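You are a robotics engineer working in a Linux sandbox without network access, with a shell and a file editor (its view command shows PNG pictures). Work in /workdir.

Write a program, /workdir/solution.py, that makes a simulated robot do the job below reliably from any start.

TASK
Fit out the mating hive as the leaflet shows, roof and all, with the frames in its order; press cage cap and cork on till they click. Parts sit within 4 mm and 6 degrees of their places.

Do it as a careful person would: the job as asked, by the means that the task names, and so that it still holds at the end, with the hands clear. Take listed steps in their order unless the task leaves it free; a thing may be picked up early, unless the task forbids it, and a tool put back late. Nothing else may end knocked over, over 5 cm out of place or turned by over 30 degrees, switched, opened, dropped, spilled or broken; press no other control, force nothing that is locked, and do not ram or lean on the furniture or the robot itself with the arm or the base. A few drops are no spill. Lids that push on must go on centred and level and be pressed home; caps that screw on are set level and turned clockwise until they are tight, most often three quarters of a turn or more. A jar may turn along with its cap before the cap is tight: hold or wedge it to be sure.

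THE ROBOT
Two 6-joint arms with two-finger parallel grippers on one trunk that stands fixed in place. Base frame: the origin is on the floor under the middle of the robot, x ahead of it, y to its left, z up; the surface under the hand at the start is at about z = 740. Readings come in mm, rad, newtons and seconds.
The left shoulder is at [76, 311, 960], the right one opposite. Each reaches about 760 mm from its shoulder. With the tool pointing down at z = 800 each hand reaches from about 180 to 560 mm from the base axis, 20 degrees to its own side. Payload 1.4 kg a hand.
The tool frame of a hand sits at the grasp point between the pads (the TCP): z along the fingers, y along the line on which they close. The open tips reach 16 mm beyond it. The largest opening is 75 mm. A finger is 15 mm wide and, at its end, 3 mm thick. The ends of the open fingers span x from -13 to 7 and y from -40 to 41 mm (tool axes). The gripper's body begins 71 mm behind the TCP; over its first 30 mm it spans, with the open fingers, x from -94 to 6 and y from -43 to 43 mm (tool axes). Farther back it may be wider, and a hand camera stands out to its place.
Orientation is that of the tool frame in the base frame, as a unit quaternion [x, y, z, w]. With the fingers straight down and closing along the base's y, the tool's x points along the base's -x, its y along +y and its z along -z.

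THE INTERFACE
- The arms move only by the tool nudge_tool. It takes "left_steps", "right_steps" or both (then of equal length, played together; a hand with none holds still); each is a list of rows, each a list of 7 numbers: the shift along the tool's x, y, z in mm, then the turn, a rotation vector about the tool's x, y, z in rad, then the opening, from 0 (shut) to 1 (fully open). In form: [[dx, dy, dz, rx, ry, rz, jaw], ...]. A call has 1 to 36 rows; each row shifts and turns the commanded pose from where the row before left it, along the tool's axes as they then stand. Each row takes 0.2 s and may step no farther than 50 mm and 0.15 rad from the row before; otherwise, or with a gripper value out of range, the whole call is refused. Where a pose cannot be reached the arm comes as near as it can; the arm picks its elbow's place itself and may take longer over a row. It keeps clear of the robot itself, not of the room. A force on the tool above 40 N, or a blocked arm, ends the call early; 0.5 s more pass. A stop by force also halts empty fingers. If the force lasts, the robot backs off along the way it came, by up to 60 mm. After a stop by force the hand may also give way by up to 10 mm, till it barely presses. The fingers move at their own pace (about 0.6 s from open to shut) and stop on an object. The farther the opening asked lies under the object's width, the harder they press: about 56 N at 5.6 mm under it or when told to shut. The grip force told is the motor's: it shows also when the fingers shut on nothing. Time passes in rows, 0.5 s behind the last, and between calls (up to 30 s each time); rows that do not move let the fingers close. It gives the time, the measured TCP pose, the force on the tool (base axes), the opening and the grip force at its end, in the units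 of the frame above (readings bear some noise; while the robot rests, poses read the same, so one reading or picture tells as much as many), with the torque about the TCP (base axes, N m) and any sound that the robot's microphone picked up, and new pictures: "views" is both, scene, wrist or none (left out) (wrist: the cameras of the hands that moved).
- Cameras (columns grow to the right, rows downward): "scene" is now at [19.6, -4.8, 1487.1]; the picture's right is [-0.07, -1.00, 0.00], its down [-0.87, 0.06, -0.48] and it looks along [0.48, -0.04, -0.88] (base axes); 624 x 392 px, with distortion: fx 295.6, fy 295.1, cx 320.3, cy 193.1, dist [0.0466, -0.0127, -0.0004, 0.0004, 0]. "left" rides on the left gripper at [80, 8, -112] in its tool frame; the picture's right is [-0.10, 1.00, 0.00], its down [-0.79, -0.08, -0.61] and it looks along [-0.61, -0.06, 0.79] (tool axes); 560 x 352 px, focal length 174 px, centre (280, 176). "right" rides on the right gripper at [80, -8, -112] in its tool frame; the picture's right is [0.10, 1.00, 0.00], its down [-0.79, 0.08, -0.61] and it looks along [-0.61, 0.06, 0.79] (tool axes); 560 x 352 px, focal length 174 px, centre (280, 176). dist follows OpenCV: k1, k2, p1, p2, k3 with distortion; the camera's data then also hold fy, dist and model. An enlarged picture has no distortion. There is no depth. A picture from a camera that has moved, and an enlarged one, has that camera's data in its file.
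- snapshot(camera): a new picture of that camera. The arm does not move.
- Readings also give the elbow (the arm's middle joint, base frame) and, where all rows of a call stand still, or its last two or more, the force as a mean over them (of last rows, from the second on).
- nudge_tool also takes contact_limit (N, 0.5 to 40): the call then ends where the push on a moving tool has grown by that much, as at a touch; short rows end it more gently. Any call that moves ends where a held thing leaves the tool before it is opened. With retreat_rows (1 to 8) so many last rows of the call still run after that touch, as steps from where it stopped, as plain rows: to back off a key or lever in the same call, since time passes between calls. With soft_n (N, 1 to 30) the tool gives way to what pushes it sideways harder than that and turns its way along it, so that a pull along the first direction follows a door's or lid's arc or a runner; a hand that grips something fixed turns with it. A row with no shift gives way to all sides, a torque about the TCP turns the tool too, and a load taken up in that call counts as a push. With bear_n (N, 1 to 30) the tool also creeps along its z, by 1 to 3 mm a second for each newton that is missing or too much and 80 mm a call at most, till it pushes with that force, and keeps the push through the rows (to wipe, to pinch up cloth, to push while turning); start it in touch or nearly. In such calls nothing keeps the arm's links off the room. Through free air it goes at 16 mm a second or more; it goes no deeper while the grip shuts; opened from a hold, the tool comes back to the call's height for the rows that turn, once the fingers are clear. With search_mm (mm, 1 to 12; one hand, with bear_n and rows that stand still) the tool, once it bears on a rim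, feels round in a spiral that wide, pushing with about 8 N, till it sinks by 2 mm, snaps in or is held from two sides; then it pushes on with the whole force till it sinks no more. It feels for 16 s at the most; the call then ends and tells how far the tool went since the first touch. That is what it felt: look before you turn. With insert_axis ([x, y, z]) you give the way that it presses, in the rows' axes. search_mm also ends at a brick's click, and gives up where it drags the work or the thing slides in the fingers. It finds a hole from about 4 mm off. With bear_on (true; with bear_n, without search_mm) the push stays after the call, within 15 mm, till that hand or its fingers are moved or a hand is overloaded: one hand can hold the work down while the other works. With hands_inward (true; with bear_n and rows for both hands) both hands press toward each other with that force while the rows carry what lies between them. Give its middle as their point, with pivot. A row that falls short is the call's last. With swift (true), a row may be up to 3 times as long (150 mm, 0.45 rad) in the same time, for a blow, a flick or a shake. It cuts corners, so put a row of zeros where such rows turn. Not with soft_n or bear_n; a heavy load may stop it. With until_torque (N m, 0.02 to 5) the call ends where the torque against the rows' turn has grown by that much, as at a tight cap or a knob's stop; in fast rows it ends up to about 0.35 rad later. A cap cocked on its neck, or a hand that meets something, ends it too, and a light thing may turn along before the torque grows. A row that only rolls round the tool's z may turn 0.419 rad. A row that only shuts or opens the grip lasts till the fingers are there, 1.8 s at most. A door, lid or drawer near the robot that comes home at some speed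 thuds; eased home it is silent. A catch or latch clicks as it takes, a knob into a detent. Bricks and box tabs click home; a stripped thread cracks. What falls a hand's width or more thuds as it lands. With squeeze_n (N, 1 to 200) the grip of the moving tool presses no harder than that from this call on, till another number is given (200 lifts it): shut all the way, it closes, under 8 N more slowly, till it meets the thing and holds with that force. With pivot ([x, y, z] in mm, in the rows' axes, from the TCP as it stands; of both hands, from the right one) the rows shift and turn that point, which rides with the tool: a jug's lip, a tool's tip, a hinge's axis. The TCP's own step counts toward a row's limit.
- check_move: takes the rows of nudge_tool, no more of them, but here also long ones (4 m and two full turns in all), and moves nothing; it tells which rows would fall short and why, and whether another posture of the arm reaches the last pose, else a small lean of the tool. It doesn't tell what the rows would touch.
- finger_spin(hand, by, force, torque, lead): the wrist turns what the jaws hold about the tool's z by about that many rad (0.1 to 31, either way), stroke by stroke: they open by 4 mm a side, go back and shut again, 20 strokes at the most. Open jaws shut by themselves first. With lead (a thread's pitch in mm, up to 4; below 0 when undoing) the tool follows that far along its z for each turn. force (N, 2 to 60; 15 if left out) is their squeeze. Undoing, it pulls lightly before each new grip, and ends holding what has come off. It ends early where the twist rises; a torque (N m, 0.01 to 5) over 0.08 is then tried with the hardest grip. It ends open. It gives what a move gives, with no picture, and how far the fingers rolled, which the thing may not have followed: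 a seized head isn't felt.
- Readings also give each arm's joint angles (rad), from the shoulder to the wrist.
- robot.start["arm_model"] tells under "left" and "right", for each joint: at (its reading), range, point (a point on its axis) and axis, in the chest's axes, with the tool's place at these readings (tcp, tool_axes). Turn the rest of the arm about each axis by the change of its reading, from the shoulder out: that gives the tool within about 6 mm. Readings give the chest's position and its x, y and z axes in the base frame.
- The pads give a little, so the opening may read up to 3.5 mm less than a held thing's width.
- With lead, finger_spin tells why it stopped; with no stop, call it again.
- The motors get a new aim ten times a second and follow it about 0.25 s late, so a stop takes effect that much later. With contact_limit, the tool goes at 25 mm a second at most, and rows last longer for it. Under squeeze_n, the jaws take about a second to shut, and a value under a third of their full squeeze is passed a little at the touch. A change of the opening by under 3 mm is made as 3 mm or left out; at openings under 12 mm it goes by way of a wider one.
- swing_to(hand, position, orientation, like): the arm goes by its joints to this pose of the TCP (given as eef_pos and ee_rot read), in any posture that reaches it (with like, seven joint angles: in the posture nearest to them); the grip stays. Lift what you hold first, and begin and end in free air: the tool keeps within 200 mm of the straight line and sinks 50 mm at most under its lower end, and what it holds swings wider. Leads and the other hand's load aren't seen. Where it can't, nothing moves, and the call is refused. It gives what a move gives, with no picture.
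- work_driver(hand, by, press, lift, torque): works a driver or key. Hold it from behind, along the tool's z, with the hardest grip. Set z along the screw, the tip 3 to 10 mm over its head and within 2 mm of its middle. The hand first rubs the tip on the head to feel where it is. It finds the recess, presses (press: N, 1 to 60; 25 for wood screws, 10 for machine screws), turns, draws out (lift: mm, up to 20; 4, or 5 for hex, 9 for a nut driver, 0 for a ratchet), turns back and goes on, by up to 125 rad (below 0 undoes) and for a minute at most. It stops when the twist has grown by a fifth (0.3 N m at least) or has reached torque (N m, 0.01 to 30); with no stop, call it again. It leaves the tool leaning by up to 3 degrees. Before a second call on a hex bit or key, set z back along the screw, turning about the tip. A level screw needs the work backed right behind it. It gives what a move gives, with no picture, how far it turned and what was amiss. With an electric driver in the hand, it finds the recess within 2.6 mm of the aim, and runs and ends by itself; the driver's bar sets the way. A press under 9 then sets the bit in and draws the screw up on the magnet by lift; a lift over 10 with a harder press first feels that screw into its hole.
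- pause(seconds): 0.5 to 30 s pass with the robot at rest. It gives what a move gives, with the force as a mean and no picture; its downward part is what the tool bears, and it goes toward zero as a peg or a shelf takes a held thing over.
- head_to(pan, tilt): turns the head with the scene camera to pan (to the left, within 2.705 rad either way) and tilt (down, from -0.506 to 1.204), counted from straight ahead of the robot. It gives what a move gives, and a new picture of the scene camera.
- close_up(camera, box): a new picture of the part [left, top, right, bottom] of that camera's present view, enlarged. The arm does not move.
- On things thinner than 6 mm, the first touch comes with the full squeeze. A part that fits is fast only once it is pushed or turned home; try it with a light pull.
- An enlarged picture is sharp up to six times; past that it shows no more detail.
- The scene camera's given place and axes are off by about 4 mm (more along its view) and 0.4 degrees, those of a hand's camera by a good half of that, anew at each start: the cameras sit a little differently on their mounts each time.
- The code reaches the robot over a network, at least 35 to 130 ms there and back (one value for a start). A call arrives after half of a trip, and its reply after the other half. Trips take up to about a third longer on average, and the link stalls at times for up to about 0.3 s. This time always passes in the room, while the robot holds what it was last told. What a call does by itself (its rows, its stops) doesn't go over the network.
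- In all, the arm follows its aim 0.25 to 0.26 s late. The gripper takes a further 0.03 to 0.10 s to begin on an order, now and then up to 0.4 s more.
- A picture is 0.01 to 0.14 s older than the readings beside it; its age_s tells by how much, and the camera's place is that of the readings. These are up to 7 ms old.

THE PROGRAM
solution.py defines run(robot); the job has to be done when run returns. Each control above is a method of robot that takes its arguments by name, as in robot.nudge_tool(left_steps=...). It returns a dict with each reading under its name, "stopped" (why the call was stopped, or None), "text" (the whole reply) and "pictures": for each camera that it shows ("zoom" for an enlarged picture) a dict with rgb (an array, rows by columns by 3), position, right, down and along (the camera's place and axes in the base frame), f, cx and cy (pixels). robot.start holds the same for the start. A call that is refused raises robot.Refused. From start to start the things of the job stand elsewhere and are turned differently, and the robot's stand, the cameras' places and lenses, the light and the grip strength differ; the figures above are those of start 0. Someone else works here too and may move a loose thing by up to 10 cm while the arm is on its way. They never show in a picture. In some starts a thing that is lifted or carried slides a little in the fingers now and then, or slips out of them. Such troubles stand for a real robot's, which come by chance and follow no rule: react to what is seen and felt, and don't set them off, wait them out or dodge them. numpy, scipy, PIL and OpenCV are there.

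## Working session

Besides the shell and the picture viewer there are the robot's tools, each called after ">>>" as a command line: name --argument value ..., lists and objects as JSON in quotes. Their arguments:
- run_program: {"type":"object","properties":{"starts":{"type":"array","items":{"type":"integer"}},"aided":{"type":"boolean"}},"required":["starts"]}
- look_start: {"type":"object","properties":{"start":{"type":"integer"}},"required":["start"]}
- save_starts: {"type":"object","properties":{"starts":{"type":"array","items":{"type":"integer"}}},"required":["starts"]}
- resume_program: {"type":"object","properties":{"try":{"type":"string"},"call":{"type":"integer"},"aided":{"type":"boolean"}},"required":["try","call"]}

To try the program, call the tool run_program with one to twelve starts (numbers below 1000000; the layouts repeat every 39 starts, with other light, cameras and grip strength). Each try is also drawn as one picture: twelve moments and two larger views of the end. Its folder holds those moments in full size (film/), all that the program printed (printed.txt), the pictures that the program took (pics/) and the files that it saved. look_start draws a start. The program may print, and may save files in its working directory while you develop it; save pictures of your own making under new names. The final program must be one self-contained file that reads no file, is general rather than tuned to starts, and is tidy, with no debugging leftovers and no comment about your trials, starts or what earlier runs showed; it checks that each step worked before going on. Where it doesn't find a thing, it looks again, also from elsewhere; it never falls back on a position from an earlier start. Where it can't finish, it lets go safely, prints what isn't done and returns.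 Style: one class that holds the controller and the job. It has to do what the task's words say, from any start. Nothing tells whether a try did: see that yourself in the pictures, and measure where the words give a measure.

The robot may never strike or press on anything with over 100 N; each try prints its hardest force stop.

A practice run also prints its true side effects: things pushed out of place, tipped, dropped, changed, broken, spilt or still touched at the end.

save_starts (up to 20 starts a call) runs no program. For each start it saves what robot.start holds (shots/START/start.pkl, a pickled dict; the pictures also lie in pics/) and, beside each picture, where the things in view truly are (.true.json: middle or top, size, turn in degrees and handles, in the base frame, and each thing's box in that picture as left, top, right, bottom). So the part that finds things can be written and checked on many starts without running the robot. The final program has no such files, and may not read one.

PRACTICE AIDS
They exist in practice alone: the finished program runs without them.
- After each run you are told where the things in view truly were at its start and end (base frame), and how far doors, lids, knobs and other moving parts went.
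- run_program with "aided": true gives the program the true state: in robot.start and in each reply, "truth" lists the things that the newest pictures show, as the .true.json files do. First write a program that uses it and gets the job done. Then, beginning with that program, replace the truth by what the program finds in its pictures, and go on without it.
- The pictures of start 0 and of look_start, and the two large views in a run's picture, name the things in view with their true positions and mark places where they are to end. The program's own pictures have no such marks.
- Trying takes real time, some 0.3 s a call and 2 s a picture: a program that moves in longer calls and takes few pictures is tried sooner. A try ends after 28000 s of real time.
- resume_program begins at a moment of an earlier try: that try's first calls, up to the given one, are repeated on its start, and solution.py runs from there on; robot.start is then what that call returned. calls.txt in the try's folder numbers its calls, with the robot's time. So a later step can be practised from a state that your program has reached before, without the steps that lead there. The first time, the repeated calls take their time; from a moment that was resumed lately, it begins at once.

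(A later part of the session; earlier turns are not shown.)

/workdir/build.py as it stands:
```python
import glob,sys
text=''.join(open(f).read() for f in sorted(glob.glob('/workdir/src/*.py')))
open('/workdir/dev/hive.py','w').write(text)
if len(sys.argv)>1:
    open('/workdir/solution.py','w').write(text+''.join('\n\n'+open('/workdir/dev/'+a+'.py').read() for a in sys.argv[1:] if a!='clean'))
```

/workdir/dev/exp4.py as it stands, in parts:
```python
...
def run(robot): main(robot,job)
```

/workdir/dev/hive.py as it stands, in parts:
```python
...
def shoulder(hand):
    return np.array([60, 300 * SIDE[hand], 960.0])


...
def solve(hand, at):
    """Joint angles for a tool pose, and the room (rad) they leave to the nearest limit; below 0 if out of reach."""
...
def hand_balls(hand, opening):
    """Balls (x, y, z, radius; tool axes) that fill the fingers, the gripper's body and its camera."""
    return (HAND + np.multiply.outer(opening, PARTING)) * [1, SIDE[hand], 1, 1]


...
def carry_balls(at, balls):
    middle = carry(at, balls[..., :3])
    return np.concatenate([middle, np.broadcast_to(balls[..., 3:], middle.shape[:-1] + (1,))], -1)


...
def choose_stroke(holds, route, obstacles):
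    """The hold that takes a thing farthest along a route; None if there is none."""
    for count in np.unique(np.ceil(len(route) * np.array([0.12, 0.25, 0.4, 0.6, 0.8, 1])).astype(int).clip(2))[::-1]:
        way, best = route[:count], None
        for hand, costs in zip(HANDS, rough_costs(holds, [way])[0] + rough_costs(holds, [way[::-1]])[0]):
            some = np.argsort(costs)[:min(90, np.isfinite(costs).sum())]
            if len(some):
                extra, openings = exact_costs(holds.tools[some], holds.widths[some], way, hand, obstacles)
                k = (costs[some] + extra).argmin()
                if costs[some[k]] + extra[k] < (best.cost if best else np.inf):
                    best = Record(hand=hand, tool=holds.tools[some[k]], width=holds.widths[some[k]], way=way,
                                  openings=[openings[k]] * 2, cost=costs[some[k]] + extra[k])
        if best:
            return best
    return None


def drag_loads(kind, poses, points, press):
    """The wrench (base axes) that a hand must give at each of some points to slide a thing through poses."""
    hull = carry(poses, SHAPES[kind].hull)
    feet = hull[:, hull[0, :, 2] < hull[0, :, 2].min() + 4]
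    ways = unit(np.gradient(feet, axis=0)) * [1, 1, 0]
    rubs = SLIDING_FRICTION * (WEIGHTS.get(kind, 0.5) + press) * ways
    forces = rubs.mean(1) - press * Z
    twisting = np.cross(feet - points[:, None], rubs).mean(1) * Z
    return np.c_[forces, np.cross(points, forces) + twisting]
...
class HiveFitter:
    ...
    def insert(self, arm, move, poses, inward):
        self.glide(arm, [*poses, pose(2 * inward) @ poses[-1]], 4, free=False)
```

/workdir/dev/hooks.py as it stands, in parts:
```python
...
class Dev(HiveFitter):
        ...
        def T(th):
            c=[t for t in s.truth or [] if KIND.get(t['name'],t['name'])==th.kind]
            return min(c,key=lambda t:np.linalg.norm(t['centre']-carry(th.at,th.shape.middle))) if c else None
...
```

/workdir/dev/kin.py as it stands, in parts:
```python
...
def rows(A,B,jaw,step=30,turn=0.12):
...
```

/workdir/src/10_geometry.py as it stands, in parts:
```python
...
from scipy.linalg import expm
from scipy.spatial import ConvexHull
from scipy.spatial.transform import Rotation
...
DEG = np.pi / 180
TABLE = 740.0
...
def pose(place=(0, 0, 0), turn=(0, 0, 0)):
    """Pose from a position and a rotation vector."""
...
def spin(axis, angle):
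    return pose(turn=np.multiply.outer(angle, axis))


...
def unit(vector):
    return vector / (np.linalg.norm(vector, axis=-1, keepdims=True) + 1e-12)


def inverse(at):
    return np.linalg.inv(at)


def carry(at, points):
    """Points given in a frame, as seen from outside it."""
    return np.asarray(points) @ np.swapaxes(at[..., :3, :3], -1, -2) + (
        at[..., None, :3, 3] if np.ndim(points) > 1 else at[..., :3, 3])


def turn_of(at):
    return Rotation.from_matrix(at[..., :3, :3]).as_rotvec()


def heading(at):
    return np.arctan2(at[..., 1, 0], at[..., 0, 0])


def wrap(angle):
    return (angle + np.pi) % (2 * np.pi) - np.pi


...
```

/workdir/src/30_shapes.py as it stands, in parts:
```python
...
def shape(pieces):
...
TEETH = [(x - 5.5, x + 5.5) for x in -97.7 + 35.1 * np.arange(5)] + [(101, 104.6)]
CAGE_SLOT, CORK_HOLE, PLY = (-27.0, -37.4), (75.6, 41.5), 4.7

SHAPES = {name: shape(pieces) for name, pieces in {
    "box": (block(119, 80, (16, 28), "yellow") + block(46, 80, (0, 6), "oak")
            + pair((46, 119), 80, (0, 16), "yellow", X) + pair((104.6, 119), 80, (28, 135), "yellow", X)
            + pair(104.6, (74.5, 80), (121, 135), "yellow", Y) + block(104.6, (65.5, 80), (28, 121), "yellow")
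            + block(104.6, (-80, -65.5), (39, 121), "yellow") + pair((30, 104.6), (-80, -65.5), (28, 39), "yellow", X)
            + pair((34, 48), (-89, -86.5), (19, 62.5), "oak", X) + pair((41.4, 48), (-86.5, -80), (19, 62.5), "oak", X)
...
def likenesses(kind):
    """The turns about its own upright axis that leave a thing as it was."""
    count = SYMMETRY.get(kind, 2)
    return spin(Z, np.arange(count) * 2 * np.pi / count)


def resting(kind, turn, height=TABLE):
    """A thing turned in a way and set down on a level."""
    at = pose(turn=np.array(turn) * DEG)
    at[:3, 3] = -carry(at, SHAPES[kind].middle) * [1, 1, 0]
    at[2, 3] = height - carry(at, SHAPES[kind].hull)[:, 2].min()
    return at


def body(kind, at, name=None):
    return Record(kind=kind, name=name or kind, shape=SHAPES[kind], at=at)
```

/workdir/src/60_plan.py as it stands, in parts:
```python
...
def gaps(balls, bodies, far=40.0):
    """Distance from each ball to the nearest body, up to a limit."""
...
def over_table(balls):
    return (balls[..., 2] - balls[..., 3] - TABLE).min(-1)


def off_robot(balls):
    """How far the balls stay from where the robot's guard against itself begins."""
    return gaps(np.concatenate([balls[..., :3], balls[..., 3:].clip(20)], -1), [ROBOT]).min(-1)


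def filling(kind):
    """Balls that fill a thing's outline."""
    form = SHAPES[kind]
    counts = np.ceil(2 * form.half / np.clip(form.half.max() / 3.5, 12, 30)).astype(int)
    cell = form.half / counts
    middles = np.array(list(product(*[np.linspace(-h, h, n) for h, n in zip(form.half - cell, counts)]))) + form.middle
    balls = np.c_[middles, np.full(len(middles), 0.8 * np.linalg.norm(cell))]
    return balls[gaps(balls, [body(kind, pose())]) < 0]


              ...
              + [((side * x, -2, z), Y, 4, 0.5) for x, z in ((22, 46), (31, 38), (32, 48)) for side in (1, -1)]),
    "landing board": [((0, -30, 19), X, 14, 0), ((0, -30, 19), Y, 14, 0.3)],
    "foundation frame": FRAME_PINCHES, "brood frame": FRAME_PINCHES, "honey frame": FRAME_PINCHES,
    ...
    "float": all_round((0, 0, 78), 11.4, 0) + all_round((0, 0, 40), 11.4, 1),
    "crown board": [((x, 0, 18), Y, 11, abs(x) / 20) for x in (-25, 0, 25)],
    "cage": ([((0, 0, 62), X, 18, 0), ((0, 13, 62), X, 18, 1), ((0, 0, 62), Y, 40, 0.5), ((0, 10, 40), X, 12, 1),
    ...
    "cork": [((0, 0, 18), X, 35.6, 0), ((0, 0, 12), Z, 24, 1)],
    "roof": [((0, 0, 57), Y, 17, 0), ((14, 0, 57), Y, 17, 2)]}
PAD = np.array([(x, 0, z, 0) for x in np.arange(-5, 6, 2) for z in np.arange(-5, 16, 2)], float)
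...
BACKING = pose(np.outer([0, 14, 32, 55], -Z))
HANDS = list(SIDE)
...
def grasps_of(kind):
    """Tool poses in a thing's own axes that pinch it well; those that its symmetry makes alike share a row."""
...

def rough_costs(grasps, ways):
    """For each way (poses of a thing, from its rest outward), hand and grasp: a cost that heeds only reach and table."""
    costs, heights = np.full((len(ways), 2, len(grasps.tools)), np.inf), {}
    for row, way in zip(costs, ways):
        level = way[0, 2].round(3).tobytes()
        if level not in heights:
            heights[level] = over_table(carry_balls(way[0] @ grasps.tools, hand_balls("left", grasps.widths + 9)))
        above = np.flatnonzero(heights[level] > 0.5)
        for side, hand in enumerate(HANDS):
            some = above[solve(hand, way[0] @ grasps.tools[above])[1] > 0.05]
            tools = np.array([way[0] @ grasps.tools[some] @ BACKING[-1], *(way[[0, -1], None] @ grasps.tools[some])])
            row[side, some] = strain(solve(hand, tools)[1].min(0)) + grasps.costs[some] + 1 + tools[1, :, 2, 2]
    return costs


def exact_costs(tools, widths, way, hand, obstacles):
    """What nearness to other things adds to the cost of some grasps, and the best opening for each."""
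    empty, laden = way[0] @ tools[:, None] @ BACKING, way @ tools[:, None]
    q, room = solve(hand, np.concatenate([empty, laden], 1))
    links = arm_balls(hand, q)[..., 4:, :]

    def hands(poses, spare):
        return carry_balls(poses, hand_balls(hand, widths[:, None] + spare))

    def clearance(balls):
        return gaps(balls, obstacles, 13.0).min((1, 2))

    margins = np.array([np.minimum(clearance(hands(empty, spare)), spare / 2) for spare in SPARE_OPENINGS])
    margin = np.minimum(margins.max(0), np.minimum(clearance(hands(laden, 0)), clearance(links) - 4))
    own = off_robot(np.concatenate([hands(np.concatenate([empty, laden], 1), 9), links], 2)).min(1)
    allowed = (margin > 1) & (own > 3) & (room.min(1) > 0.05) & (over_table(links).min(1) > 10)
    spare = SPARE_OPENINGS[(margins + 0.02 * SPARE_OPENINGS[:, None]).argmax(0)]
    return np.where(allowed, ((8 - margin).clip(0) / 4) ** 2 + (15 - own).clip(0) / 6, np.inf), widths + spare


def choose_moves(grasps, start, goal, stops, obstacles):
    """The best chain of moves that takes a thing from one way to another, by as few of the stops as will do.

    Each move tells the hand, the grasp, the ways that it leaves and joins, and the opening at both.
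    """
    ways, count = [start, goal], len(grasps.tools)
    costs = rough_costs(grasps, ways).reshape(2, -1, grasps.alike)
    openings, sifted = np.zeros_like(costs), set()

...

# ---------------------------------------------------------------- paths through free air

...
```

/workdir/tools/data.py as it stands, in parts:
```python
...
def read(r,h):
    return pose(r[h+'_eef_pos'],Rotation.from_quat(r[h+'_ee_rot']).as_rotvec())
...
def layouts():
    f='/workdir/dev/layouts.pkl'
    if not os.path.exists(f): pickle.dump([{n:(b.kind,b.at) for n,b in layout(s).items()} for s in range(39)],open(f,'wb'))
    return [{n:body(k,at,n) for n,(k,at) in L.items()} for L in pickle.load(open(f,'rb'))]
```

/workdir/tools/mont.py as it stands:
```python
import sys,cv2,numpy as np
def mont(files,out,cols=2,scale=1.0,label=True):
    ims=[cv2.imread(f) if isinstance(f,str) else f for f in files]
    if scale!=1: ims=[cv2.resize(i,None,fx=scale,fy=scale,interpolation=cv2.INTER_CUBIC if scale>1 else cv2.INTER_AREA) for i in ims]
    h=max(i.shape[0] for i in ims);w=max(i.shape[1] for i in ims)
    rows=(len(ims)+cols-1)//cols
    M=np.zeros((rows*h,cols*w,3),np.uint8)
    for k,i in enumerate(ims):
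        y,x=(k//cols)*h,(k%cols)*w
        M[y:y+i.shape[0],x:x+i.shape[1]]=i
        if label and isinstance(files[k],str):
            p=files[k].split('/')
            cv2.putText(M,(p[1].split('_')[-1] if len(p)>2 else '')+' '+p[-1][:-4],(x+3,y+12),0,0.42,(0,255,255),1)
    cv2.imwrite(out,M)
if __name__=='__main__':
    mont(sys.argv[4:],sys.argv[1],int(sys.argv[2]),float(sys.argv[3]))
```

```bash
cd /workdir && cp -r src dev/src_v1 && python3 - <<'E'
import re
p='src/30_shapes.py'; s=open(p).read()
s=s.replace("CAGE_SLOT, CORK_HOLE, PLY = (-27.0, -37.4), (75.6, 41.5), 4.7","CAGE_SLOT, CORK_HOLE, PLY = (-27.5, -38.4), (75.0, 38.6), 6.0")
s=s.replace("    return Record(kind=kind, name=name or kind, shape=SHAPES[kind], at=at)\n","    return Record(kind=kind, name=name or kind, shape=SHAPES[kind], at=at, base=None)\n\n\ndef middle_of(thing):\n    return carry(thing.at, thing.shape.middle)\n\n\ndef corners_of(thing):\n    return carry(thing.at, thing.shape.hull)\n")
open(p,'w').write(s)
p='src/60_plan.py'; s=open(p).read()
a=s.index('def choose_moves'); b=s.index('# ---------------------------------------------------------------- paths through')
new='''def refine(costs, openings, merits, grasps, way, obstacles):
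    """Makes the most promising rough costs (by hand and grasp) of a way exact; those then have an opening."""
    for side, hand in enumerate(HANDS):
        if not openings[side].any():
            some = np.flatnonzero(np.isfinite(costs[side]))
            balls = carry_balls(way[0] @ grasps.tools[some], hand_balls(hand, grasps.widths[some] + 9))
            costs[side, some[(gaps(balls, obstacles, 2.0).min(1) < 1) | (off_robot(balls) < 3)]] = np.inf
    merits = np.where(openings > 0, np.inf, costs + merits)
    sides, best = np.unravel_index(np.argsort(merits, axis=None)[:min(30, np.isfinite(merits).sum())], merits.shape)
    for side in set(sides):
        some = best[sides == side]
        extra, openings[side, some] = exact_costs(grasps.tools[some], grasps.widths[some], way, HANDS[side], obstacles)
        costs[side, some] += extra


def best_hold(grasps, way, obstacles, priors=0.0):
    """The hand and grasp that suit a way best, given what each costs beforehand; None if none will do."""
    costs = rough_costs(grasps, [way])[0] + priors
    openings = np.zeros_like(costs)
    while np.isfinite(costs).any():
        side, index = np.unravel_index(costs.argmin(), costs.shape)
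        if openings[side, index]:
            return Record(hand=HANDS[side], tool=grasps.tools[index], width=grasps.widths[index], leave=way, join=way,
                          openings=[openings[side, index]] * 2, cost=costs[side, index])
        refine(costs, openings, 0, grasps, way, obstacles)
    return None


def choose_moves(grasps, start, goals, stops, obstacles):
    """The best chain of moves that takes a thing from a way to one of the goals, by as few stops as will do.

    Each move tells the hand, the grasp, the ways that it leaves and joins, and the opening at both.
    """
    ways, count = [start, *goals], len(grasps.tools)
    ends = np.arange(1, len(ways))
    costs = rough_costs(grasps, ways).reshape(len(ways), -1, grasps.alike)
    openings = np.zeros_like(costs)

    def best_chain(length):
        layers = [np.array([0])] + [np.arange(ends[-1] + 1, len(ways))] * (length - 1) + [ends]
        least, reached, holding = costs.min(2), [np.zeros(1)], []
        for here, there in zip(layers, layers[1:]):
            holding.append((reached[-1][:, None] + least[here]).min(0))
            reached.append((holding[-1] + least[there]).min(1))
        row, chain = ends[reached[-1].argmin()], []
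        for layer, held, before in zip(layers[-2::-1], holding[::-1], reached[-2::-1]):
            hold = (held + least[row]).argmin()
            chain.insert(0, (layer[(before + least[layer, hold]).argmin()], row, hold))
            row = chain[0][0]
        return reached[-1].min(), chain

    def move(source, target, hold):
        options = [hold * grasps.alike + costs[row, hold].argmin() for row in (source, target)]
        first, second = (grasps.tools[option % count] for option in options)
        return Record(hand=HANDS[options[0] // count], tool=first, width=grasps.widths[options[0] % count],
                      leave=ways[source], join=ways[target] @ second @ inverse(first),
                      openings=[openings[row].ravel()[option] for row, option in zip((source, target), options)],
                      cost=costs[[source, target], hold].min(1).sum())

    for length in (1, 2, 3) if goals else ():
        if length == 2:
            more = stops() if np.isfinite(costs[0]).any() and np.isfinite(costs[1:]).any() else []
            if not more:
                break
            ways += more
            costs = np.r_[costs, rough_costs(grasps, more).reshape(len(more), -1, grasps.alike)]
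            openings = np.r_[openings, np.zeros_like(costs[-len(more):])]
        for _ in range(120):
            total, chain = best_chain(length)
            if np.isinf(total):
                break
            unsure = [(row, other) for *rows, hold in chain for row, other in (rows, rows[::-1])
                      if not openings[row, hold, costs[row, hold].argmin()]]
            if not unsure:
                return [move(*link) for link in chain]
            for row, other in unsure:
                merits = np.repeat(costs[other].min(1), grasps.alike).reshape(2, count)
                refine(costs[row].reshape(2, count), openings[row].reshape(2, count), merits, grasps, ways[row], obstacles)
    return None


def lifting_way(kind, at, obstacles):
    """Poses straight up from a thing's rest till it is clear of what stands around it."""
    heights = np.arange(30, 160, 14)
    clear = gaps(carry_balls(pose(np.outer(heights, Z)) @ at, filling(kind)), obstacles).min(1) > 5
    return pose(np.outer(np.linspace(0, heights[clear.argmax()], 4), Z)) @ at


def free_stops(kind, obstacles, kept_clear, ground):
    """Ways to set a thing down where the table is free; ground holds the lines that bound the table."""
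    spots = np.array(list(product(np.arange(230, 700, 20), np.arange(-560, 561, 20), [0])))
    yaws = np.arange(0, 2 * np.pi / len(likenesses(kind)), 30 * DEG)
    turned = spin(Z, yaws) @ rests_of(kind)[0]
    balls = carry_balls(pose(spots)[:, None] @ turned, filling(kind))
    inside = -(balls[..., :2] @ ground[:, :2].T + ground[:, 2]).max((-1, -2))
    room = np.minimum(gaps(balls, obstacles, 60.0).min(-1), gaps(balls, kept_clear, 60.0).min(-1) + 12)
    reach = np.min([np.abs(np.linalg.norm((spots - shoulder(hand))[:, :2], axis=1) - 400) for hand in HANDS], axis=0)
    merit = np.where((inside > 0) & (room > 15), room - (reach[:, None] - 80).clip(0) / 4, -np.inf)
    stops = []
    while np.isfinite(merit).any() and len(stops) < 120:
        best = merit.max(1).argmax()
        stops += [pose(np.outer([0, 12, 30], Z) + spots[best]) @ at for at in turned[np.isfinite(merit[best])]]
        merit[np.linalg.norm(spots - spots[best], axis=1) < 50] = -np.inf
    return stops


'''
s=s[:a]+new+s[b:]
s=s.replace("def filling(kind):","@cache\ndef filling(kind):")
s=s.replace('''"roof": [((0, 0, 57), Y, 17, 0), ((14, 0, 57), Y, 17, 2)]}''','''"roof": [((0, 0, 57), Y, 17, 0), ((14, 0, 57), Y, 17, 2)]}''')
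open(p,'w').write(s)
E
git -C /workdir status 2>/dev/null | head -1
rm src/65_steps.py
cat > src/35_steps.py <<'E'
# ---------------------------------------------------------------- the leaflet's steps

def step(name, base, seat, way, gates, push=4, clicks=False, kind=None):
    """A part and its seat on a base.

    way lists the offsets from the seat by which it gets there, the last one first. At a gate, given by its
    number on the way, a point of the part is about to enter something. push (N) brings it home.
    """
    return Record(name=name, kind=kind or name, base=base, way=pose([(0, 0, 0), *way]) @ seat, gates=gates, push=push,
                  clicks=clicks)


def upward(*heights):
    return np.outer(heights, Z)


def hanging(name, x, kind=None):
    return step(name, "box", pose((x, 0, 37)), upward(18, 103, 116), {1: 84 * Z, 2: 0 * Z}, kind=kind)


# The fingers that pick the guard off the table leave it leaning in the mouth of its guides.
GUARD_IN_MOUTH = step("guard", "box", pose((0, -79.3, 53), 14 * DEG * X), [(0, 0, 15), (0, -12, 22), (0, -30, 30)],
                      {1: 0 * Z}, push=0)
STEPS = [
    step("landing board", "box", pose((0, -80.5, 6.4)), [(0, -44, 0), (0, -56, 4), (0, -60, 24)], {1: 39.5 * Y}, push=5),
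    step("guard", "box", pose((0, -81, 26)), upward(20), {}, push=10),
    hanging("foundation frame", -80.2),
    hanging("brood frame", -45.8),
    hanging("second brood frame", -9.3, "brood frame"),
    hanging("honey frame", 25.1),
    hanging("feeder", 75),
    step("float", "feeder", pose(3 * Z), upward(96, 110), {1: 0 * Z}, push=0),
    step("crown board", "box", pose(135 * Z), upward(6, 25), {1: 0 * Z}, push=0),
    step("cage", "crown board", pose((*CAGE_SLOT, PLY - 56)), upward(61, 96), {1: 0 * Z}),
    step("cork", "crown board", pose((*CORK_HOLE, PLY - 10)), upward(15, 50), {1: 0 * Z}, push=33, clicks=True),
    step("cap", "cage", pose(65 * Z), upward(13, 40), {1: 0 * Z}, push=33, clicks=True),
    step("roof", "box", pose(127 * Z), upward(44, 60), {1: 0 * Z})]
FIXTURES = ("rack", "parts block", "leaflet")

# How a thing may lie on the table (degrees about its own axes); it is set down in the first way.
RESTS = {"guard": [(60, 0, 0), (-90, 0, 0)], "leaflet": [(-26.8, 0, 0)]}


def rests_of(kind):
    return [resting(kind, turn) for turn in RESTS.get(kind, [(0, 0, 0)])]


def off_seat(kind, at, seat):
    """How a part lies off its seat, in the seat's axes: the shift of its middle, and its turn."""
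    offsets = inverse(seat @ likenesses(kind)) @ at
    turns, middle = turn_of(offsets), SHAPES[kind].middle
    best = np.linalg.norm(turns, axis=1).argmin()
    return carry(inverse(seat) @ at, middle) - middle, turns[best] * [1, 1, len(turns) < 3]


E
cat > src/62_slide.py <<'E'


# ---------------------------------------------------------------- sliding things over the table

RUBS = {"box": 6.0, "roof": 2.5}  # the force (N) that it takes
PUSHER = np.linspace((0, 0, 11, 4), (-19, 0, -23, 14), 18)  # balls that stand for the shut fingers
STRIDE = 2.5


def wrench_at(points, forces):
    return np.concatenate(np.broadcast_arrays(forces, np.cross(points, forces)), -1)


def drag_loads(kind, poses, points):
    """The wrench (base axes) that a hand must give at each of some points to slide a thing through poses."""
    feet = carry(poses, SHAPES[kind].hull)
    rubs = RUBS[kind] * unit(np.gradient(feet, axis=0)) * [1, 1, 0]
    twisting = np.cross(feet - points[:, None], rubs).mean(1) * Z
    return wrench_at(points, rubs.mean(1)) + np.c_[0 * twisting, twisting]


def choose_stroke(kind, route, obstacles):
    """The hold that takes a thing farthest along a route; None if there is none."""
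    grasps = grasps_of(kind)
    for count in np.unique(np.ceil(len(route) * np.array([0.1, 0.2, 0.3, 0.4, 0.5, 0.65, 0.8, 1])).astype(int).clip(2))[::-1]:
        way = route[:count]
        hold = best_hold(grasps, way, obstacles, rough_costs(grasps, [way[::-1]])[0])
        if hold:
            return hold
    return None


def shoved(thing, tools, directions, strides):
    """The poses that a thing takes while shut fingers move level from tool poses; NaN once they ride over or under it."""
    form, count = thing.shape, len(tools)
    at, poses, each = np.tile(thing.at, (count, 1, 1)), [], np.arange(count)
    gyration = 0.55 * np.linalg.norm(form.half[:2] if thing.at[2, 2] > 0.9 else form.half)
    for stride in range(1, strides + 1):
        balls = carry(tools, PUSHER[:, :3]) + stride * STRIDE * directions[:, None]
        local = ((balls - at[:, None, :3, 3]) @ at[:, :3, :3])[:, :, None]
        toward = (local.clip(form.middles - form.halves, form.middles + form.halves) - local).reshape(count, -1, 3)
        depths = np.repeat(PUSHER[:, 3], len(form.pieces)) - np.linalg.norm(toward, axis=-1)
        deepest = np.nan_to_num(depths).argmax(1)
        depth, toward = depths[each, deepest].clip(0), (at[:, :3, :3] @ toward[each, deepest, :, None])[..., 0]
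        normal, middle = unit(toward), carry(at, form.middle)
        level = np.hypot(normal[:, 0], normal[:, 1])
        lever = np.cross(Z, balls[each, deepest // len(form.pieces)] + toward - middle) / gyration
        sticking = directions - lever * ((lever * directions).sum(1) / (1 + (lever ** 2).sum(1)))[:, None]
        facing, wanted = (np.arctan2(v[:, 1], v[:, 0]) for v in (normal, sticking))
        angle = facing + wrap(wanted - facing).clip(-0.4, 0.4)
        force = np.c_[np.cos(angle), np.sin(angle), 0 * angle]
        twist = (lever * force).sum(1)
        amount = depth / ((force + lever * twist[:, None]) * normal).sum(1).clip(0.2)
        amount[(depth > 0) & ((level < 0.4) | (normal[:, 2] > 0.25))] = np.nan
        at = pose(middle + amount[:, None] * force, np.outer(np.nan_to_num(amount * twist / gyration), Z)) @ pose(-middle) @ at
        poses.append(at)
    return np.array(poses)


def choose_shove(thing, grasps, useful, obstacles, dice):
    """A level stroke of the shut fingers that brings a thing nearer to where one of the useful grasps can take it.

    useful tells for each hand which grasps those are. Gives None if no stroke helps.
    """
    side = min((side for side in (0, 1) if useful[side].any()),
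               key=lambda side: np.linalg.norm(middle_of(thing) - shoulder(HANDS[side])))
    hand, corners, count = HANDS[side], corners_of(thing), 30000
    some = dice.permutation(np.flatnonzero(useful[side]))[:40]
    fingers = hand_balls(hand, 0)

    def graspable(poses, heeded=()):
        tools = poses[..., None, :, :] @ grasps.tools[some]
        margin = 100 * solve(hand, tools)[1].clip(max=0.3)
        if heeded:
            balls = carry_balls(tools, hand_balls(hand, grasps.widths[some] + 9))
            margin = np.minimum(margin, np.minimum(gaps(balls, heeded).min(-1), off_robot(balls)) + 15)
        return margin.max(-1)

    tips = dice.uniform(corners.min(0) + [-20, -20, 4], corners.max(0) + [20, 20, -5], (count, 3))
    azimuths = np.arctan2(*(tips - shoulder(hand)).T[1::-1]) + dice.uniform(-0.5, 0.5, count)
    tools = (pose(tips) @ spin(Z, azimuths) @ spin(Y, np.pi - dice.uniform(0, 66 * DEG, count))
             @ spin(Z, dice.uniform(-1.8, 1.8, count)) @ pose(-14.5 * Z))
    tools = tools[(solve(hand, tools)[1] > 0.05) & (np.abs(gaps(carry_balls(tools, PUSHER), [thing]).min(1) - 9) < 3)][:4000]
    balls = carry_balls(tools[:, None] @ BACKING, fingers)
    clear = np.minimum(gaps(balls, [*obstacles, thing], 6.0).min((1, 2)) - 2, over_table(balls[:, 0]))
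    tools = np.repeat(tools[clear > 2][:400], 4, axis=0)
    if not len(tools):
        return None
    directions = carry(spin(Z, dice.uniform(0, 2 * np.pi, len(tools))), X)
    outcomes = np.array([shoved(thing, tools @ pose(error), directions, 40)[7::8]
                         for error in ((0, 0, 0), (2.5, 2.5, -4), (-2.5, -2.5, -2))])
    moved = np.abs(outcomes - thing.at).max((-1, -2)).min(0) > 0.05
    lengths, strokes = np.nonzero(moved)
    merits = graspable(outcomes[:, lengths, strokes]).mean(0) - 1.5 * lengths
    room = gaps(carry_balls(thing.at, filling(thing.kind)), obstacles).min().clip(max=5) - 1
    best, start = None, graspable(thing.at, obstacles)
    for merit, length, stroke in sorted(zip(merits, lengths, strokes), reverse=True)[:1500]:
        if merit < (best.merit if best else start + 2):
            break
        way = pose(np.outer(np.linspace(0, 8 * STRIDE * (length + 1), 6), directions[stroke])) @ tools[stroke]
        poses, balls = outcomes[:, :length + 1, stroke], carry_balls(np.r_[way, way[-1] @ BACKING], fingers)
        if (solve(hand, way)[1].min() > 0.04 and min(gaps(balls, obstacles, 6.0).min(), off_robot(balls).min()) > 5
                and gaps(carry_balls(poses, filling(thing.kind)), obstacles).min() > room):
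            merit = graspable(poses[:, -1], obstacles).mean() - 1.5 * length
            if merit > (best.merit if best else start + 2):
                best = Record(hand=hand, way=way, end=poses[0, -1], merit=merit)
    return best


# ---------------------------------------------------------------- where the box should stand

APRON = np.array([(0, -135), (55, 60)])  # middle and half size of the floor that the landing board needs
CLEARING = {"roof": 40, "crown board": 25, "guard": 12, "landing board": 8, "cage": 7, "feeder": 6, "float": 5, "cap": 4, "cork": 4}


def pickable(kind):
    """Which grasps can pick a thing off the table."""
    ways = [pose((400, 300, 0), yaw * Z) @ np.array([rests_of(kind)[0]] * 2) for yaw in np.arange(12) * 30 * DEG]
    return np.isfinite(rough_costs(grasps_of(kind), ways)).any((0, 1))


def fetching_costs(thing, way):
    """What it costs to have a thing in each hand by each grasp, be it at once or by way of the table."""
    grasps = grasps_of(thing.kind)
    farther = np.linalg.norm([middle_of(thing) - shoulder(hand) for hand in HANDS], axis=1)
    handover = np.inf if np.linalg.norm(thing.shape.half) > 120 else 6
    later = np.where(pickable(thing.kind), np.where(farther > farther.min(), handover, 0)[:, None] + 8 + grasps.costs, np.inf)
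    costs = np.minimum(rough_costs(grasps, [way])[0], later).reshape(2, -1, grasps.alike)
    return np.repeat(costs.min(2), grasps.alike, axis=1)


def floor_gaps(poses, middle, half, thing):
    """How far a thing stands from a rectangle on the table that is carried by poses."""
    balls = carry_balls(thing.at, filling(thing.kind))
    balls = balls[balls[:, 2] < TABLE + 150]
    outside = np.abs(carry(inverse(poses), balls[:, :3])[..., :2] - middle) - half
    return (np.linalg.norm(outside.clip(0), axis=-1) + outside.max(-1).clip(max=0) - balls[:, 3]).min(-1)


def choose_stand(box, others, needs, ground):
    """A route for the box to where its parts can be fitted best, and the things that stand in its way.

    needs lists for each part the grasps, its way in the box's axes, what each grasp costs to get,
    and the parts that are on the box by then. Gives None if there is no such place.
    """
    offsets = np.stack(np.meshgrid(np.arange(-8, 5), np.arange(-6, 7), np.arange(30), indexing="ij"), -1)
    numbers = np.arange(offsets[..., 0].size).reshape(offsets.shape[:3])
    offsets, start = offsets.reshape(-1, 3), numbers[8, 6, 0]
    poses = pose(box.at[:3, 3] + offsets * [20, 20, 0], np.outer(heading(box.at) + 12 * DEG * offsets[:, 2], Z))
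    apart = np.array([floor_gaps(poses, box.shape.middle[:2], box.shape.half[:2], thing) for thing in others])
    blocked = apart < np.minimum(apart[:, [start]] - 1, 7)
    prices = np.array([CLEARING.get(thing.kind, 1000) for thing in others])
    feet = carry(poses, box.shape.hull)
    off_table = ((feet[..., :2] @ ground[:, :2].T + ground[:, 2]).max((1, 2)) > 15) | (feet[..., 0].min(1) < 225)
    links = []
    for shift in product((-1, 0, 1), repeat=3):
        ends = np.roll(numbers, shift, (0, 1, 2)).ravel()
        lengths = 0.01 + 0.25 * np.linalg.norm(shift) + prices @ (blocked[:, ends] & ~blocked) + 1000 * off_table[ends]
        links.append(np.c_[lengths, numbers.ravel(), ends][np.abs(offsets[ends] - offsets)[:, :2].max(1) < 2])
    lengths, *pairs = np.concatenate(links).T
    totals, before = dijkstra(csr_matrix((lengths, np.array(pairs, int))), indices=start, return_predecessors=True)
    totals += 4 * (totals > 0) + prices @ np.array([floor_gaps(poses, *APRON, thing) < 0 for thing in others])
    nodes = np.flatnonzero((totals < 100) & (offsets.sum(1) % 2 == 0) & (offsets[:, 0] % 2 == 0))
    for grasps, way, priors, _ in needs:
        totals[nodes] += (rough_costs(grasps, poses[nodes, None] @ way) + priors).min((1, 2))
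        nodes = nodes[np.isfinite(totals[nodes])]
        nodes = nodes[(totals[nodes] < totals[nodes].min(initial=0) + 80)]
    lasting, best = [thing for thing in others if CLEARING.get(thing.kind, 1000) > 20], None
    for node in sorted(nodes, key=totals.__getitem__)[:40]:
        if best and totals[node] > best[0]:
            break
        extra = 0
        for grasps, way, priors, fitted in needs:
            hive = [body(kind, poses[node] @ at) for kind, at in fitted]
            hold = best_hold(grasps, poses[node] @ way, lasting + hive, priors)
            extra += hold.cost - (rough_costs(grasps, [poses[node] @ way]) + priors).min() if hold else np.inf
            if np.isinf(extra):
                break
        best = min(best or (np.inf, node), (totals[node] + extra, node))
    if not best or np.isinf(best[0]):
        return None
    route = [best[1]]
    while route[0] != start:
        route.insert(0, before[route[0]])
    return Record(route=poses[route], blockers=[thing for thing, hit in zip(others, blocked[:, route].any(1)) if hit], cost=best[0])


E
sed -i 's/^from scipy.spatial import ConvexHull/from scipy.sparse import csr_matrix\nfrom scipy.sparse.csgraph import dijkstra\nfrom scipy.spatial import ConvexHull/' src/10_geometry.py
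python3 build.py; cat > tools/b1.py <<'E'
from data import *
Ls=layouts()
def ground_of(W): return ConvexHull(np.concatenate([corners_of(t)[:,:2] for t in W.values()])).equations
def needs_of(W):
    needs=[]; seats={'box':pose()}; fitted=[('box',pose())]
    for st in STEPS:
        s2=GUARD_IN_MOUTH if st.name=='guard' else st
        way=seats[st.base]@s2.way; seats[st.name]=seats[st.base]@st.way[0]
        if st.name in W:
            th=W[st.name]; pri=fetching_costs(th,lifting_way(th.kind,th.at,[o for o in W.values() if o is not th]))
            needs.append((grasps_of(st.kind),way,pri,list(fitted)))
        fitted.append((st.kind,seats[st.name]))
    return [needs[1],needs[0]]+needs[2:]
if __name__=='__main__':
  for s in map(int,sys.argv[1:]):
    W=Ls[s]; t=time.time(); b=W['box']; r=choose_stand(b,[o for o in W.values() if o is not b],needs_of(W),ground_of(W))
    P=lambda a:'(%.0f,%.0f,%.0f)'%(*a[:2,3],heading(a)/DEG)
    print(s,P(b.at),'->',r and (P(r.route[-1]),len(r.route),round(r.cost),[o.name for o in r.blockers]),'%.0fs'%(time.time()-t),flush=True)
E
cd tools; time python3 b1.py 0 1 2 3
```

```text
0 (500,13,-83) -> ('(500,13,-83)', 1, 89, []) 30s
1 (582,-44,-88) -> ('(502,-24,-124)', 5, 100, ['float']) 12s
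2 (473,-38,-89) -> ('(433,-78,-137)', 5, 78, ['cork']) 22s
3 (472,-17,-21) -> ('(392,63,27)', 5, 72, ['float']) 26s
real	1m31.011s
user	1m28.294s
sys	0m4.086s
```

```bash
cd /workdir/tools; cat > /tmp/prof.py <<'E'
import sys; sys.path.insert(0,'/workdir/tools')
from b1 import *
import cProfile,pstats
W=Ls[0]; b=W['box']; N=needs_of(W)
cProfile.run("r=choose_stand(b,[o for o in W.values() if o is not b],N,ground_of(W))",'/tmp/p.out')
pstats.Stats('/tmp/p.out').sort_stats('cumtime').print_stats(16)
for (g,way,pri,f),st in zip(N,STEPS):
    h=best_hold(g,b.at@way,[body(k,b.at@a) for k,a in f],pri); print(st.name,h and (h.hand,round(h.cost,1)),np.min(rough_costs(g,[b.at@way])+pri).round(1))
E
python3 /tmp/prof.py 2>&1 | grep -v "^$" | cut -c1-150
```

```text
Fri Jan  1 08:31:16 2027    /tmp/p.out
         3026049 function calls (3026001 primitive calls) in 26.310 seconds
   Ordered by: cumulative time
   List reduced from 227 to 16 due to restriction <16>
   ncalls  tottime  percall  cumtime  percall filename:lineno(function)
        1    0.000    0.000   26.310   26.310 {built-in method builtins.exec}
        1    0.000    0.000   26.310   26.310 <string>:1(<module>)
        1    0.101    0.101   26.309   26.309 /workdir/dev/hive.py:1174(choose_stand)
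      256    0.013    0.000   13.795    0.054 /workdir/dev/hive.py:901(best_hold)
      501    1.647    0.003   13.650    0.027 /workdir/dev/hive.py:851(rough_costs)
      340    0.045    0.000   11.716    0.034 /workdir/dev/hive.py:886(refine)
     4040    3.362    0.001   10.910    0.003 /workdir/dev/hive.py:759(gaps)
    23113    6.542    0.000    8.658    0.000 /workdir/dev/hive.py:128(solve)
   274927    7.887    0.000    7.887    0.000 {method 'reduce' of 'numpy.ufunc' objects}
      485    0.044    0.000    5.555    0.011 /workdir/dev/hive.py:866(exact_costs)
   139463    0.053    0.000    4.663    0.000 {method 'max' of 'numpy.ndarray' objects}
     2425    0.004    0.000    4.638    0.002 /workdir/dev/hive.py:875(clearance)
     3520    0.965    0.000    2.213    0.001 /workdir/dev/hive.py:179(carry_balls)
    87503    0.038    0.000    1.895    0.000 {method 'min' of 'numpy.ndarray' objects}
landing board ('left', np.float64(13.9)) 10.0
guard ('left', np.float64(11.7)) 9.8
foundation frame ('left', np.float64(2.9)) 2.1
brood frame ('left', np.float64(3.0)) 2.1
second brood frame ('left', np.float64(2.9)) 2.1
honey frame ('left', np.float64(3.1)) 2.1
feeder ('right', np.float64(3.1)) 1.4
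float ('right', np.float64(13.8)) 3.8
crown board ('right', np.float64(6.6)) 6.6
cage ('left', np.float64(15.1)) 2.5
cork ('right', np.float64(4.6)) 2.0
cap ('right', np.float64(5.6)) 3.4
roof ('right', np.float64(2.5)) 2.5
```

```bash
cd /workdir && cat > src/35_steps.py <<'E'
# ---------------------------------------------------------------- the leaflet's steps

def step(name, base, place, way, gates, push=4, kind=None, lean=0):
    """A part and its seat on a base.

    way lists offsets from the seat, from where the part is let go outward. At a gate, given by its number
    on the way, a point of the part is about to enter something. push (N) brings the part home.
    """
    return Record(name=name, kind=kind or name, base=base, seat=pose(place), gates=gates, push=push,
                  way=pose(np.add(place, way), lean * DEG * X))


def upward(*heights):
    return np.outer(heights, Z)


def frame_step(name, x, kind=None):
    return step(name, "box", (x, 0, 37), upward(0, 18, 103, 116), {1: 84 * Z, 2: 0 * Z}, kind=kind)


CLICKING_PUSH = 33
STEPS = [
    step("landing board", "box", (0, -80.5, 6.4), [(0, 0, 0), (0, -44, 0), (0, -56, 4), (0, -60, 24)], {1: 39.5 * Y}, 5),
    # The fingers that pick the guard up leave it leaning in the mouth of its guides; its handle takes it home.
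    step("guard", "box", (0, -81, 26), [(0, 1.7, 27), (0, 1.7, 42), (0, -10, 49), (0, -28, 57)], {1: 0 * Z}, 10, lean=14),
    frame_step("foundation frame", -80.2),
    frame_step("brood frame", -45.8),
    frame_step("second brood frame", -9.3, "brood frame"),
    frame_step("honey frame", 25.1),
    frame_step("feeder", 75),
    step("float", "feeder", (0, 0, 3), upward(9, 96, 110), {1: 0 * Z}, 0),
    step("crown board", "box", (0, 0, 135), upward(0, 6, 25), {1: 0 * Z}, 0),
    step("cage", "crown board", (*CAGE_SLOT, PLY - 56), upward(8, 61, 96), {1: 0 * Z}),
    step("cork", "crown board", (*CORK_HOLE, PLY - 10), upward(0, 15, 50), {1: 0 * Z}, CLICKING_PUSH),
    step("cap", "cage", (0, 0, 65), upward(0, 13, 40), {1: 0 * Z}, CLICKING_PUSH),
    step("roof", "box", (0, 0, 127), upward(0, 44, 60), {1: 0 * Z})]

# How a thing may lie on the table (degrees about its own axes); it is set down in the first way.
RESTS = {"guard": [(60, 0, 0), (-90, 0, 0)], "leaflet": [(-26.8, 0, 0)]}


def rests_of(kind):
    return [resting(kind, turn) for turn in RESTS.get(kind, [(0, 0, 0)])]


def off_seat(kind, at, seat):
    """How a part lies off its seat, in the seat's axes: the shift of its middle, and its turn."""
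    turns, middle = turn_of(inverse(seat @ likenesses(kind)) @ at), SHAPES[kind].middle
    best = np.linalg.norm(turns, axis=1).argmin()
    return carry(inverse(seat) @ at, middle) - middle, turns[best] * [1, 1, len(turns) < 3]


E
python3 - <<'E'
p='/workdir/src/62_slide.py'; s=open(p).read()
a=s.index('def pickable(kind):'); b=s.index('def floor_gaps')
s=s[:a]+'''@cache
def pickable(kind):
    """Which grasps can pick a thing off the table."""
    ways = [pose((400, 300, 0), yaw * Z) @ np.array([rests_of(kind)[0]] * 2) for yaw in np.arange(12) * 30 * DEG]
    costs = rough_costs(grasps_of(kind), ways)
    return np.isfinite(costs).any((0, 1))


def needs_of(things):
    """For each part still to be fitted: its way in the box's axes, the grasps that suit it, and what it costs to get them."""
    needs, fitted = [], {"box": body("box", pose())}
    for part in STEPS:
        thing, way, grasps = things.get(part.name), fitted[part.base].at @ part.way, grasps_of(part.kind)
        if thing and not thing.base:
            farther = np.linalg.norm([middle_of(thing) - shoulder(hand) for hand in HANDS], axis=1)
            handover = np.where(farther > farther.min(), np.inf if np.linalg.norm(thing.shape.half) > 120 else 8, 0)
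            costs = np.minimum(rough_costs(grasps, [pose(upward(0, 30)) @ thing.at])[0],
                               np.where(pickable(part.kind), handover[:, None] + 8 + grasps.costs, np.inf))
            costs = np.repeat(costs.reshape(2, -1, grasps.alike).min(2), grasps.alike, axis=1)
            some = np.flatnonzero(np.isfinite(costs).any(0))
            margins = gaps(carry_balls(way[0] @ grasps.tools[some], hand_balls("left", grasps.widths[some] + 9)),
                           fitted.values()).min(1)
            costs[:, some] += crowding(margins)
            some = np.random.default_rng(0).permutation(some[margins > 1])[:200]
            needs.append(Record(way=way, priors=costs[:, some], fitted=list(fitted.values()), grasps=Record(
                tools=grasps.tools[some], widths=grasps.widths[some], costs=grasps.costs[some])))
        fitted[part.name] = body(part.kind, fitted[part.base].at @ part.seat)
    return needs


'''+s[b:]
a=s.index('def choose_stand'); 
s=s[:a]+'''def choose_stand(things, ground):
    """A route for the box to where its parts can be fitted best, and the things in its way; None if there is none."""
    box = things["box"]
    others = [thing for thing in things.values() if thing is not box and not thing.base]
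    offsets = np.stack(np.meshgrid(np.arange(-9, 5), np.arange(-6, 7), np.arange(30), indexing="ij"), -1)
    numbers = np.arange(offsets[..., 0].size).reshape(offsets.shape[:3])
    offsets, start = offsets.reshape(-1, 3), numbers[9, 6, 0]
    poses = pose(box.at[:3, 3] + offsets * [20, 20, 0], np.outer(heading(box.at) + 12 * DEG * offsets[:, 2], Z))
    apart = np.array([floor_gaps(poses, box.shape.middle[:2], box.shape.half[:2], thing) for thing in others])
    blocked = apart < np.minimum(apart[:, [start]] - 1, 7)
    prices = np.array([CLEARING.get(thing.kind, 1000) for thing in others])
    feet = carry(poses, box.shape.hull)
    off_table = ((feet[..., :2] @ ground[:, :2].T + ground[:, 2]).max((1, 2)) > 15) | (feet[..., 0].min(1) < 225)
    links = []
    for shift in product((-1, 0, 1), repeat=3):
        ends = np.roll(numbers, shift, (0, 1, 2)).ravel()
        lengths = 0.01 + 0.3 * np.linalg.norm(shift) + prices @ (blocked[:, ends] & ~blocked) + 1000 * off_table[ends]
        links.append(np.c_[lengths, numbers.ravel(), ends][np.abs(offsets[ends] - offsets)[:, :2].max(1) < 2])
    lengths, *pairs = np.concatenate(links).T
    totals, before = dijkstra(csr_matrix((lengths, np.array(pairs, int))), indices=start, return_predecessors=True)
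    totals += 4 * (totals > 0) + prices @ np.array([floor_gaps(poses, *APRON, thing) < 0 for thing in others])
    nodes, needs = np.flatnonzero((totals < 100) & (offsets.sum(1) % 2 == 0)), needs_of(things)

    def rough(need, nodes):
        return (rough_costs(need.grasps, poses[nodes, None] @ need.way) + need.priors).min((1, 2), initial=np.inf)

    for need in needs:
        totals[nodes] += rough(need, nodes)
        nodes = nodes[totals[nodes] < totals[nodes].min(initial=np.inf) + 40]
    lasting, best, least = [thing for thing in others if CLEARING.get(thing.kind, 1000) > 20], None, np.inf
    for node in sorted(nodes, key=totals.__getitem__)[:60]:
        for need in needs:
            if totals[node] < least and need.way[0, 2, 3] < 60 and need.way[0, 1, 3] < -60:
                hive = [body(thing.kind, poses[node] @ thing.at) for thing in need.fitted]
                hold = best_hold(need.grasps, poses[node] @ need.way, lasting + hive, need.priors)
                totals[node] += hold.cost - rough(need, [node])[0] if hold else np.inf
        if totals[node] < least:
            best, least = node, totals[node]
    if best is None:
        return None
    route = [best]
    while route[0] != start:
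        route.insert(0, before[route[0]])
    return Record(route=poses[route], blockers=[thing for thing, hit in zip(others, blocked[:, route].any(1)) if hit], cost=least)


'''
open(p,'w').write(s)
p='/workdir/src/60_plan.py'; s=open(p).read()
s=s.replace('''def rough_costs(''','''def crowding(margin):
    """The cost of coming close to another thing."""
    return np.where(margin > 1, ((8 - margin).clip(0) / 4) ** 2, np.inf)


def rough_costs(''')
s=s.replace("allowed = (margin > 1) & (own > 3)","allowed = (own > 3)").replace("((8 - margin).clip(0) / 4) ** 2 + (15 - own)","crowding(margin) + (15 - own)")
open(p,'w').write(s)
E
python3 build.py; cat > tools/b1.py <<'E'
from data import *
Ls=layouts()
def ground_of(W): return ConvexHull(np.concatenate([corners_of(t)[:,:2] for t in W.values()])).equations
if __name__=='__main__':
  for s in map(int,sys.argv[1:]):
    W=Ls[s]; t=time.time(); b=W['box']; r=choose_stand(W,ground_of(W))
    P=lambda a:'(%.0f,%.0f,%.0f)'%(*a[:2,3],heading(a)/DEG); d=''
    if r:
        for n in needs_of(W):
            c=rough_costs(n.grasps,[r.route[-1]@n.way])[0]+n.priors; d+=' %s%.0f'%('lr'[c.min(1).argmin()],c.min())
    print(s,P(b.at),'->',r and '%s n%d c%.0f %s'%(P(r.route[-1]),len(r.route),r.cost,','.join(o.name[:5] for o in r.blockers)),'|',d,'%.0fs'%(time.time()-t),flush=True)
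E
cd tools; export OMP_NUM_THREADS=1 OPENBLAS_NUM_THREADS=1; (python3 b1.py $(seq 0 19) > /tmp/a.txt & python3 b1.py $(seq 20 38) > /tmp/b.txt; wait); cat /tmp/a.txt /tmp/b.txt
```

```text
0 (500,13,-83) -> (500,13,-83) n1 c70  |  l11 l14 l3 l3 l2 l3 r3 r6 r7 l4 r5 r4 r3 9s
1 (582,-44,-88) -> (502,-24,-124) n5 c93 float |  r10 l14 l3 l3 l2 l3 l3 r3 r3 l11 r4 l4 r9 6s
2 (473,-38,-89) -> (433,-78,-137) n5 c73 cork |  l3 l6 l3 l3 l2 l3 l3 r3 r1 l11 r3 r5 r9 6s
3 (472,-17,-21) -> (412,43,3) n4 c60  |  r19 l6 l3 l2 l2 l3 l3 l3 r1 l3 l4 l3 r2 7s
4 (605,-90,59) -> (485,-30,-121) n17 c87 feede,cork |  l3 l14 l3 l3 l2 l3 r3 l5 r3 l11 r4 l4 r2 7s
5 (573,-67,95) -> (453,-67,23) n7 c89 feede |  r18 r19 l3 l3 l2 l3 l3 r3 r1 l3 l5 r4 r9 7s
6 (532,-114,-92) -> (512,-94,-92) n2 c80  |  l11 l14 l4 l3 l3 l4 r6 r3 r3 r3 r4 r10 5s
7 (551,-107,-16) -> (491,-147,-100) n8 c74  |  l3 l14 l4 r3 l3 r4 r3 r3 r3 l3 r4 r4 r9 6s
8 (505,-164,-83) -> (485,-164,-119) n4 c74  |  r10 l6 l4 r3 l3 r3 r3 r4 r4 l3 r3 r4 r9 6s
9 (413,8,-100) -> (393,-32,176) n8 c48  |  l4 l4 l5 l3 l2 l2 l3 r3 r1 l3 r3 r4 r2 9s
10 (387,-87,-94) -> (367,-47,14) n10 c71 float,cap |  r5 l9 l3 l2 l2 l2 l3 r3 r1 l3 r4 r4 r2 7s
11 (397,-4,-87) -> (377,76,-3) n8 c49 float |  r3 l6 l3 l2 l2 l2 l3 l3 r1 l3 l3 l3 r2 7s
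12 (547,-75,-98) -> (547,-55,-110) n2 c74  |  l3 l7 l4 l3 l2 l3 r3 r3 r9 r11 r5 l4 r9 6s
13 (445,-139,-89) -> (425,-79,7) n9 c74 cork |  r4 r20 l3 l3 l2 l3 l3 r3 r1 l3 r4 r4 r9 6s
14 (477,-206,-9) -> (397,-186,-141) n12 c72  |  l11 l6 l4 l3 l2 l3 r3 r3 r8 l3 r3 r4 r2 7s
15 (365,-75,-3) -> (365,25,9) n6 c61 feede,float |  r3 l11 l3 l2 l2 l2 l3 l3 r1 l3 r5 r4 r2 7s
16 (572,-132,-93) -> (532,-152,-105) n3 c86  |  l11 r6 l6 l4 l3 r5 r3 r3 r4 r11 r4 r4 r9 5s
17 (460,-40,95) -> (440,-80,-133) n12 c76  |  l11 l6 l3 l3 l2 l3 r8 r3 r1 l5 r3 r4 r9 6s
18 (592,-62,-95) -> (512,-22,-95) n5 c82 float |  l11 l6 l3 l3 l2 l3 l4 r3 r9 l3 r5 l4 r10 7s
19 (507,56,166) -> (427,-4,-158) n5 c60 cork |  l11 l7 l3 l3 l2 l2 l3 r3 r3 l3 r3 l4 r2 8s
20 (440,50,-90) -> (480,-10,-150) n6 c59  |  l4 l14 l4 l3 l2 l3 l3 r3 r1 l3 r4 l4 r2 9s
21 (607,-41,166) -> (567,-41,-122) n7 c76  |  l11 l6 l4 l3 l2 l3 l4 r3 r5 l3 r5 l4 r9 5s
22 (493,-10,-86) -> (513,-10,-122) n4 c63  |  l3 l14 l3 l3 l2 l3 l3 r3 r5 l3 l4 r9 7s
23 (464,34,-15) -> (384,94,-3) n5 c59 float |  l3 l11 l3 l2 l2 l3 l3 l3 r2 l3 l4 l3 r2 10s
24 (447,-45,-98) -> (427,-85,-134) n4 c69  |  l3 l14 l3 l3 l2 l3 l3 r3 r1 l11 r3 l4 r4 6s
25 (489,-91,171) -> (489,-111,-153) n4 c65  |  l5 l6 l9 l4 l3 l3 l3 r3 r2 l3 r3 l5 r2 6s
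26 (454,-59,-94) -> (374,1,-10) n9 c67 float |  r3 l12 l3 l2 l2 l3 l3 l3 r1 l6 l5 r4 r2 6s
27 (627,26,-174) -> (467,-54,-126) n9 c83 cap |  l11 l14 l3 l3 l2 l3 l3 r3 r3 l3 r3 l4 r9 5s
28 (618,-54,156) -> (578,-34,-120) n9 c90  |  l11 l14 l5 l3 l3 l3 l4 r3 r9 l3 r5 l5 r10 6s
29 (438,-48,-90) -> (438,-88,-138) n5 c61 float |  l11 l6 l3 l3 l2 l3 l3 r3 r1 l3 r3 r5 r2 6s
30 (542,40,16) -> (502,0,-128) n13 c80 cap |  l3 l14 l3 l3 l2 l3 l3 r3 r4 l11 r4 l4 r9 6s
31 (390,-28,-91) -> (430,-88,-151) n7 c61 feede |  l3 l6 l5 l3 l2 l3 l3 r3 r5 l3 r3 l4 r2 6s
32 (342,-108,177) -> (382,-88,-147) n4 c86 float |  l11 l14 l3 l3 l2 l3 l3 r3 r2 l11 r3 r4 r2 7s
33 (446,-70,-165) -> (406,-110,-165) n3 c53  |  l3 l6 l6 l3 l2 l3 l3 r3 r5 l3 r3 r4 r2 8s
34 (456,-108,-90) -> (496,-128,-126) n4 c74  |  l11 l14 l4 l3 l3 l3 r3 r3 r4 r3 r3 r4 r3 7s
35 (428,59,-95) -> (468,-1,-131) n4 c60  |  l3 l14 l3 l3 l2 l3 l3 r3 r3 l3 r3 r9 7s
36 (491,-81,-87) -> (471,-121,-123) n4 c75 cork |  r10 l6 l4 l3 l2 l3 l3 r3 r3 l6 r3 r9 5s
37 (514,-55,174) -> (514,-75,-126) n6 c51  |  l3 l6 l4 l3 l2 l3 l3 r3 r2 l3 r4 l4 r2 7s
38 (490,-100,-90) -> (470,-100,-126) n4 c71 cork |  l11 l14 l4 l3 l2 l3 r3 r3 r3 l3 r3 r2 6s
```

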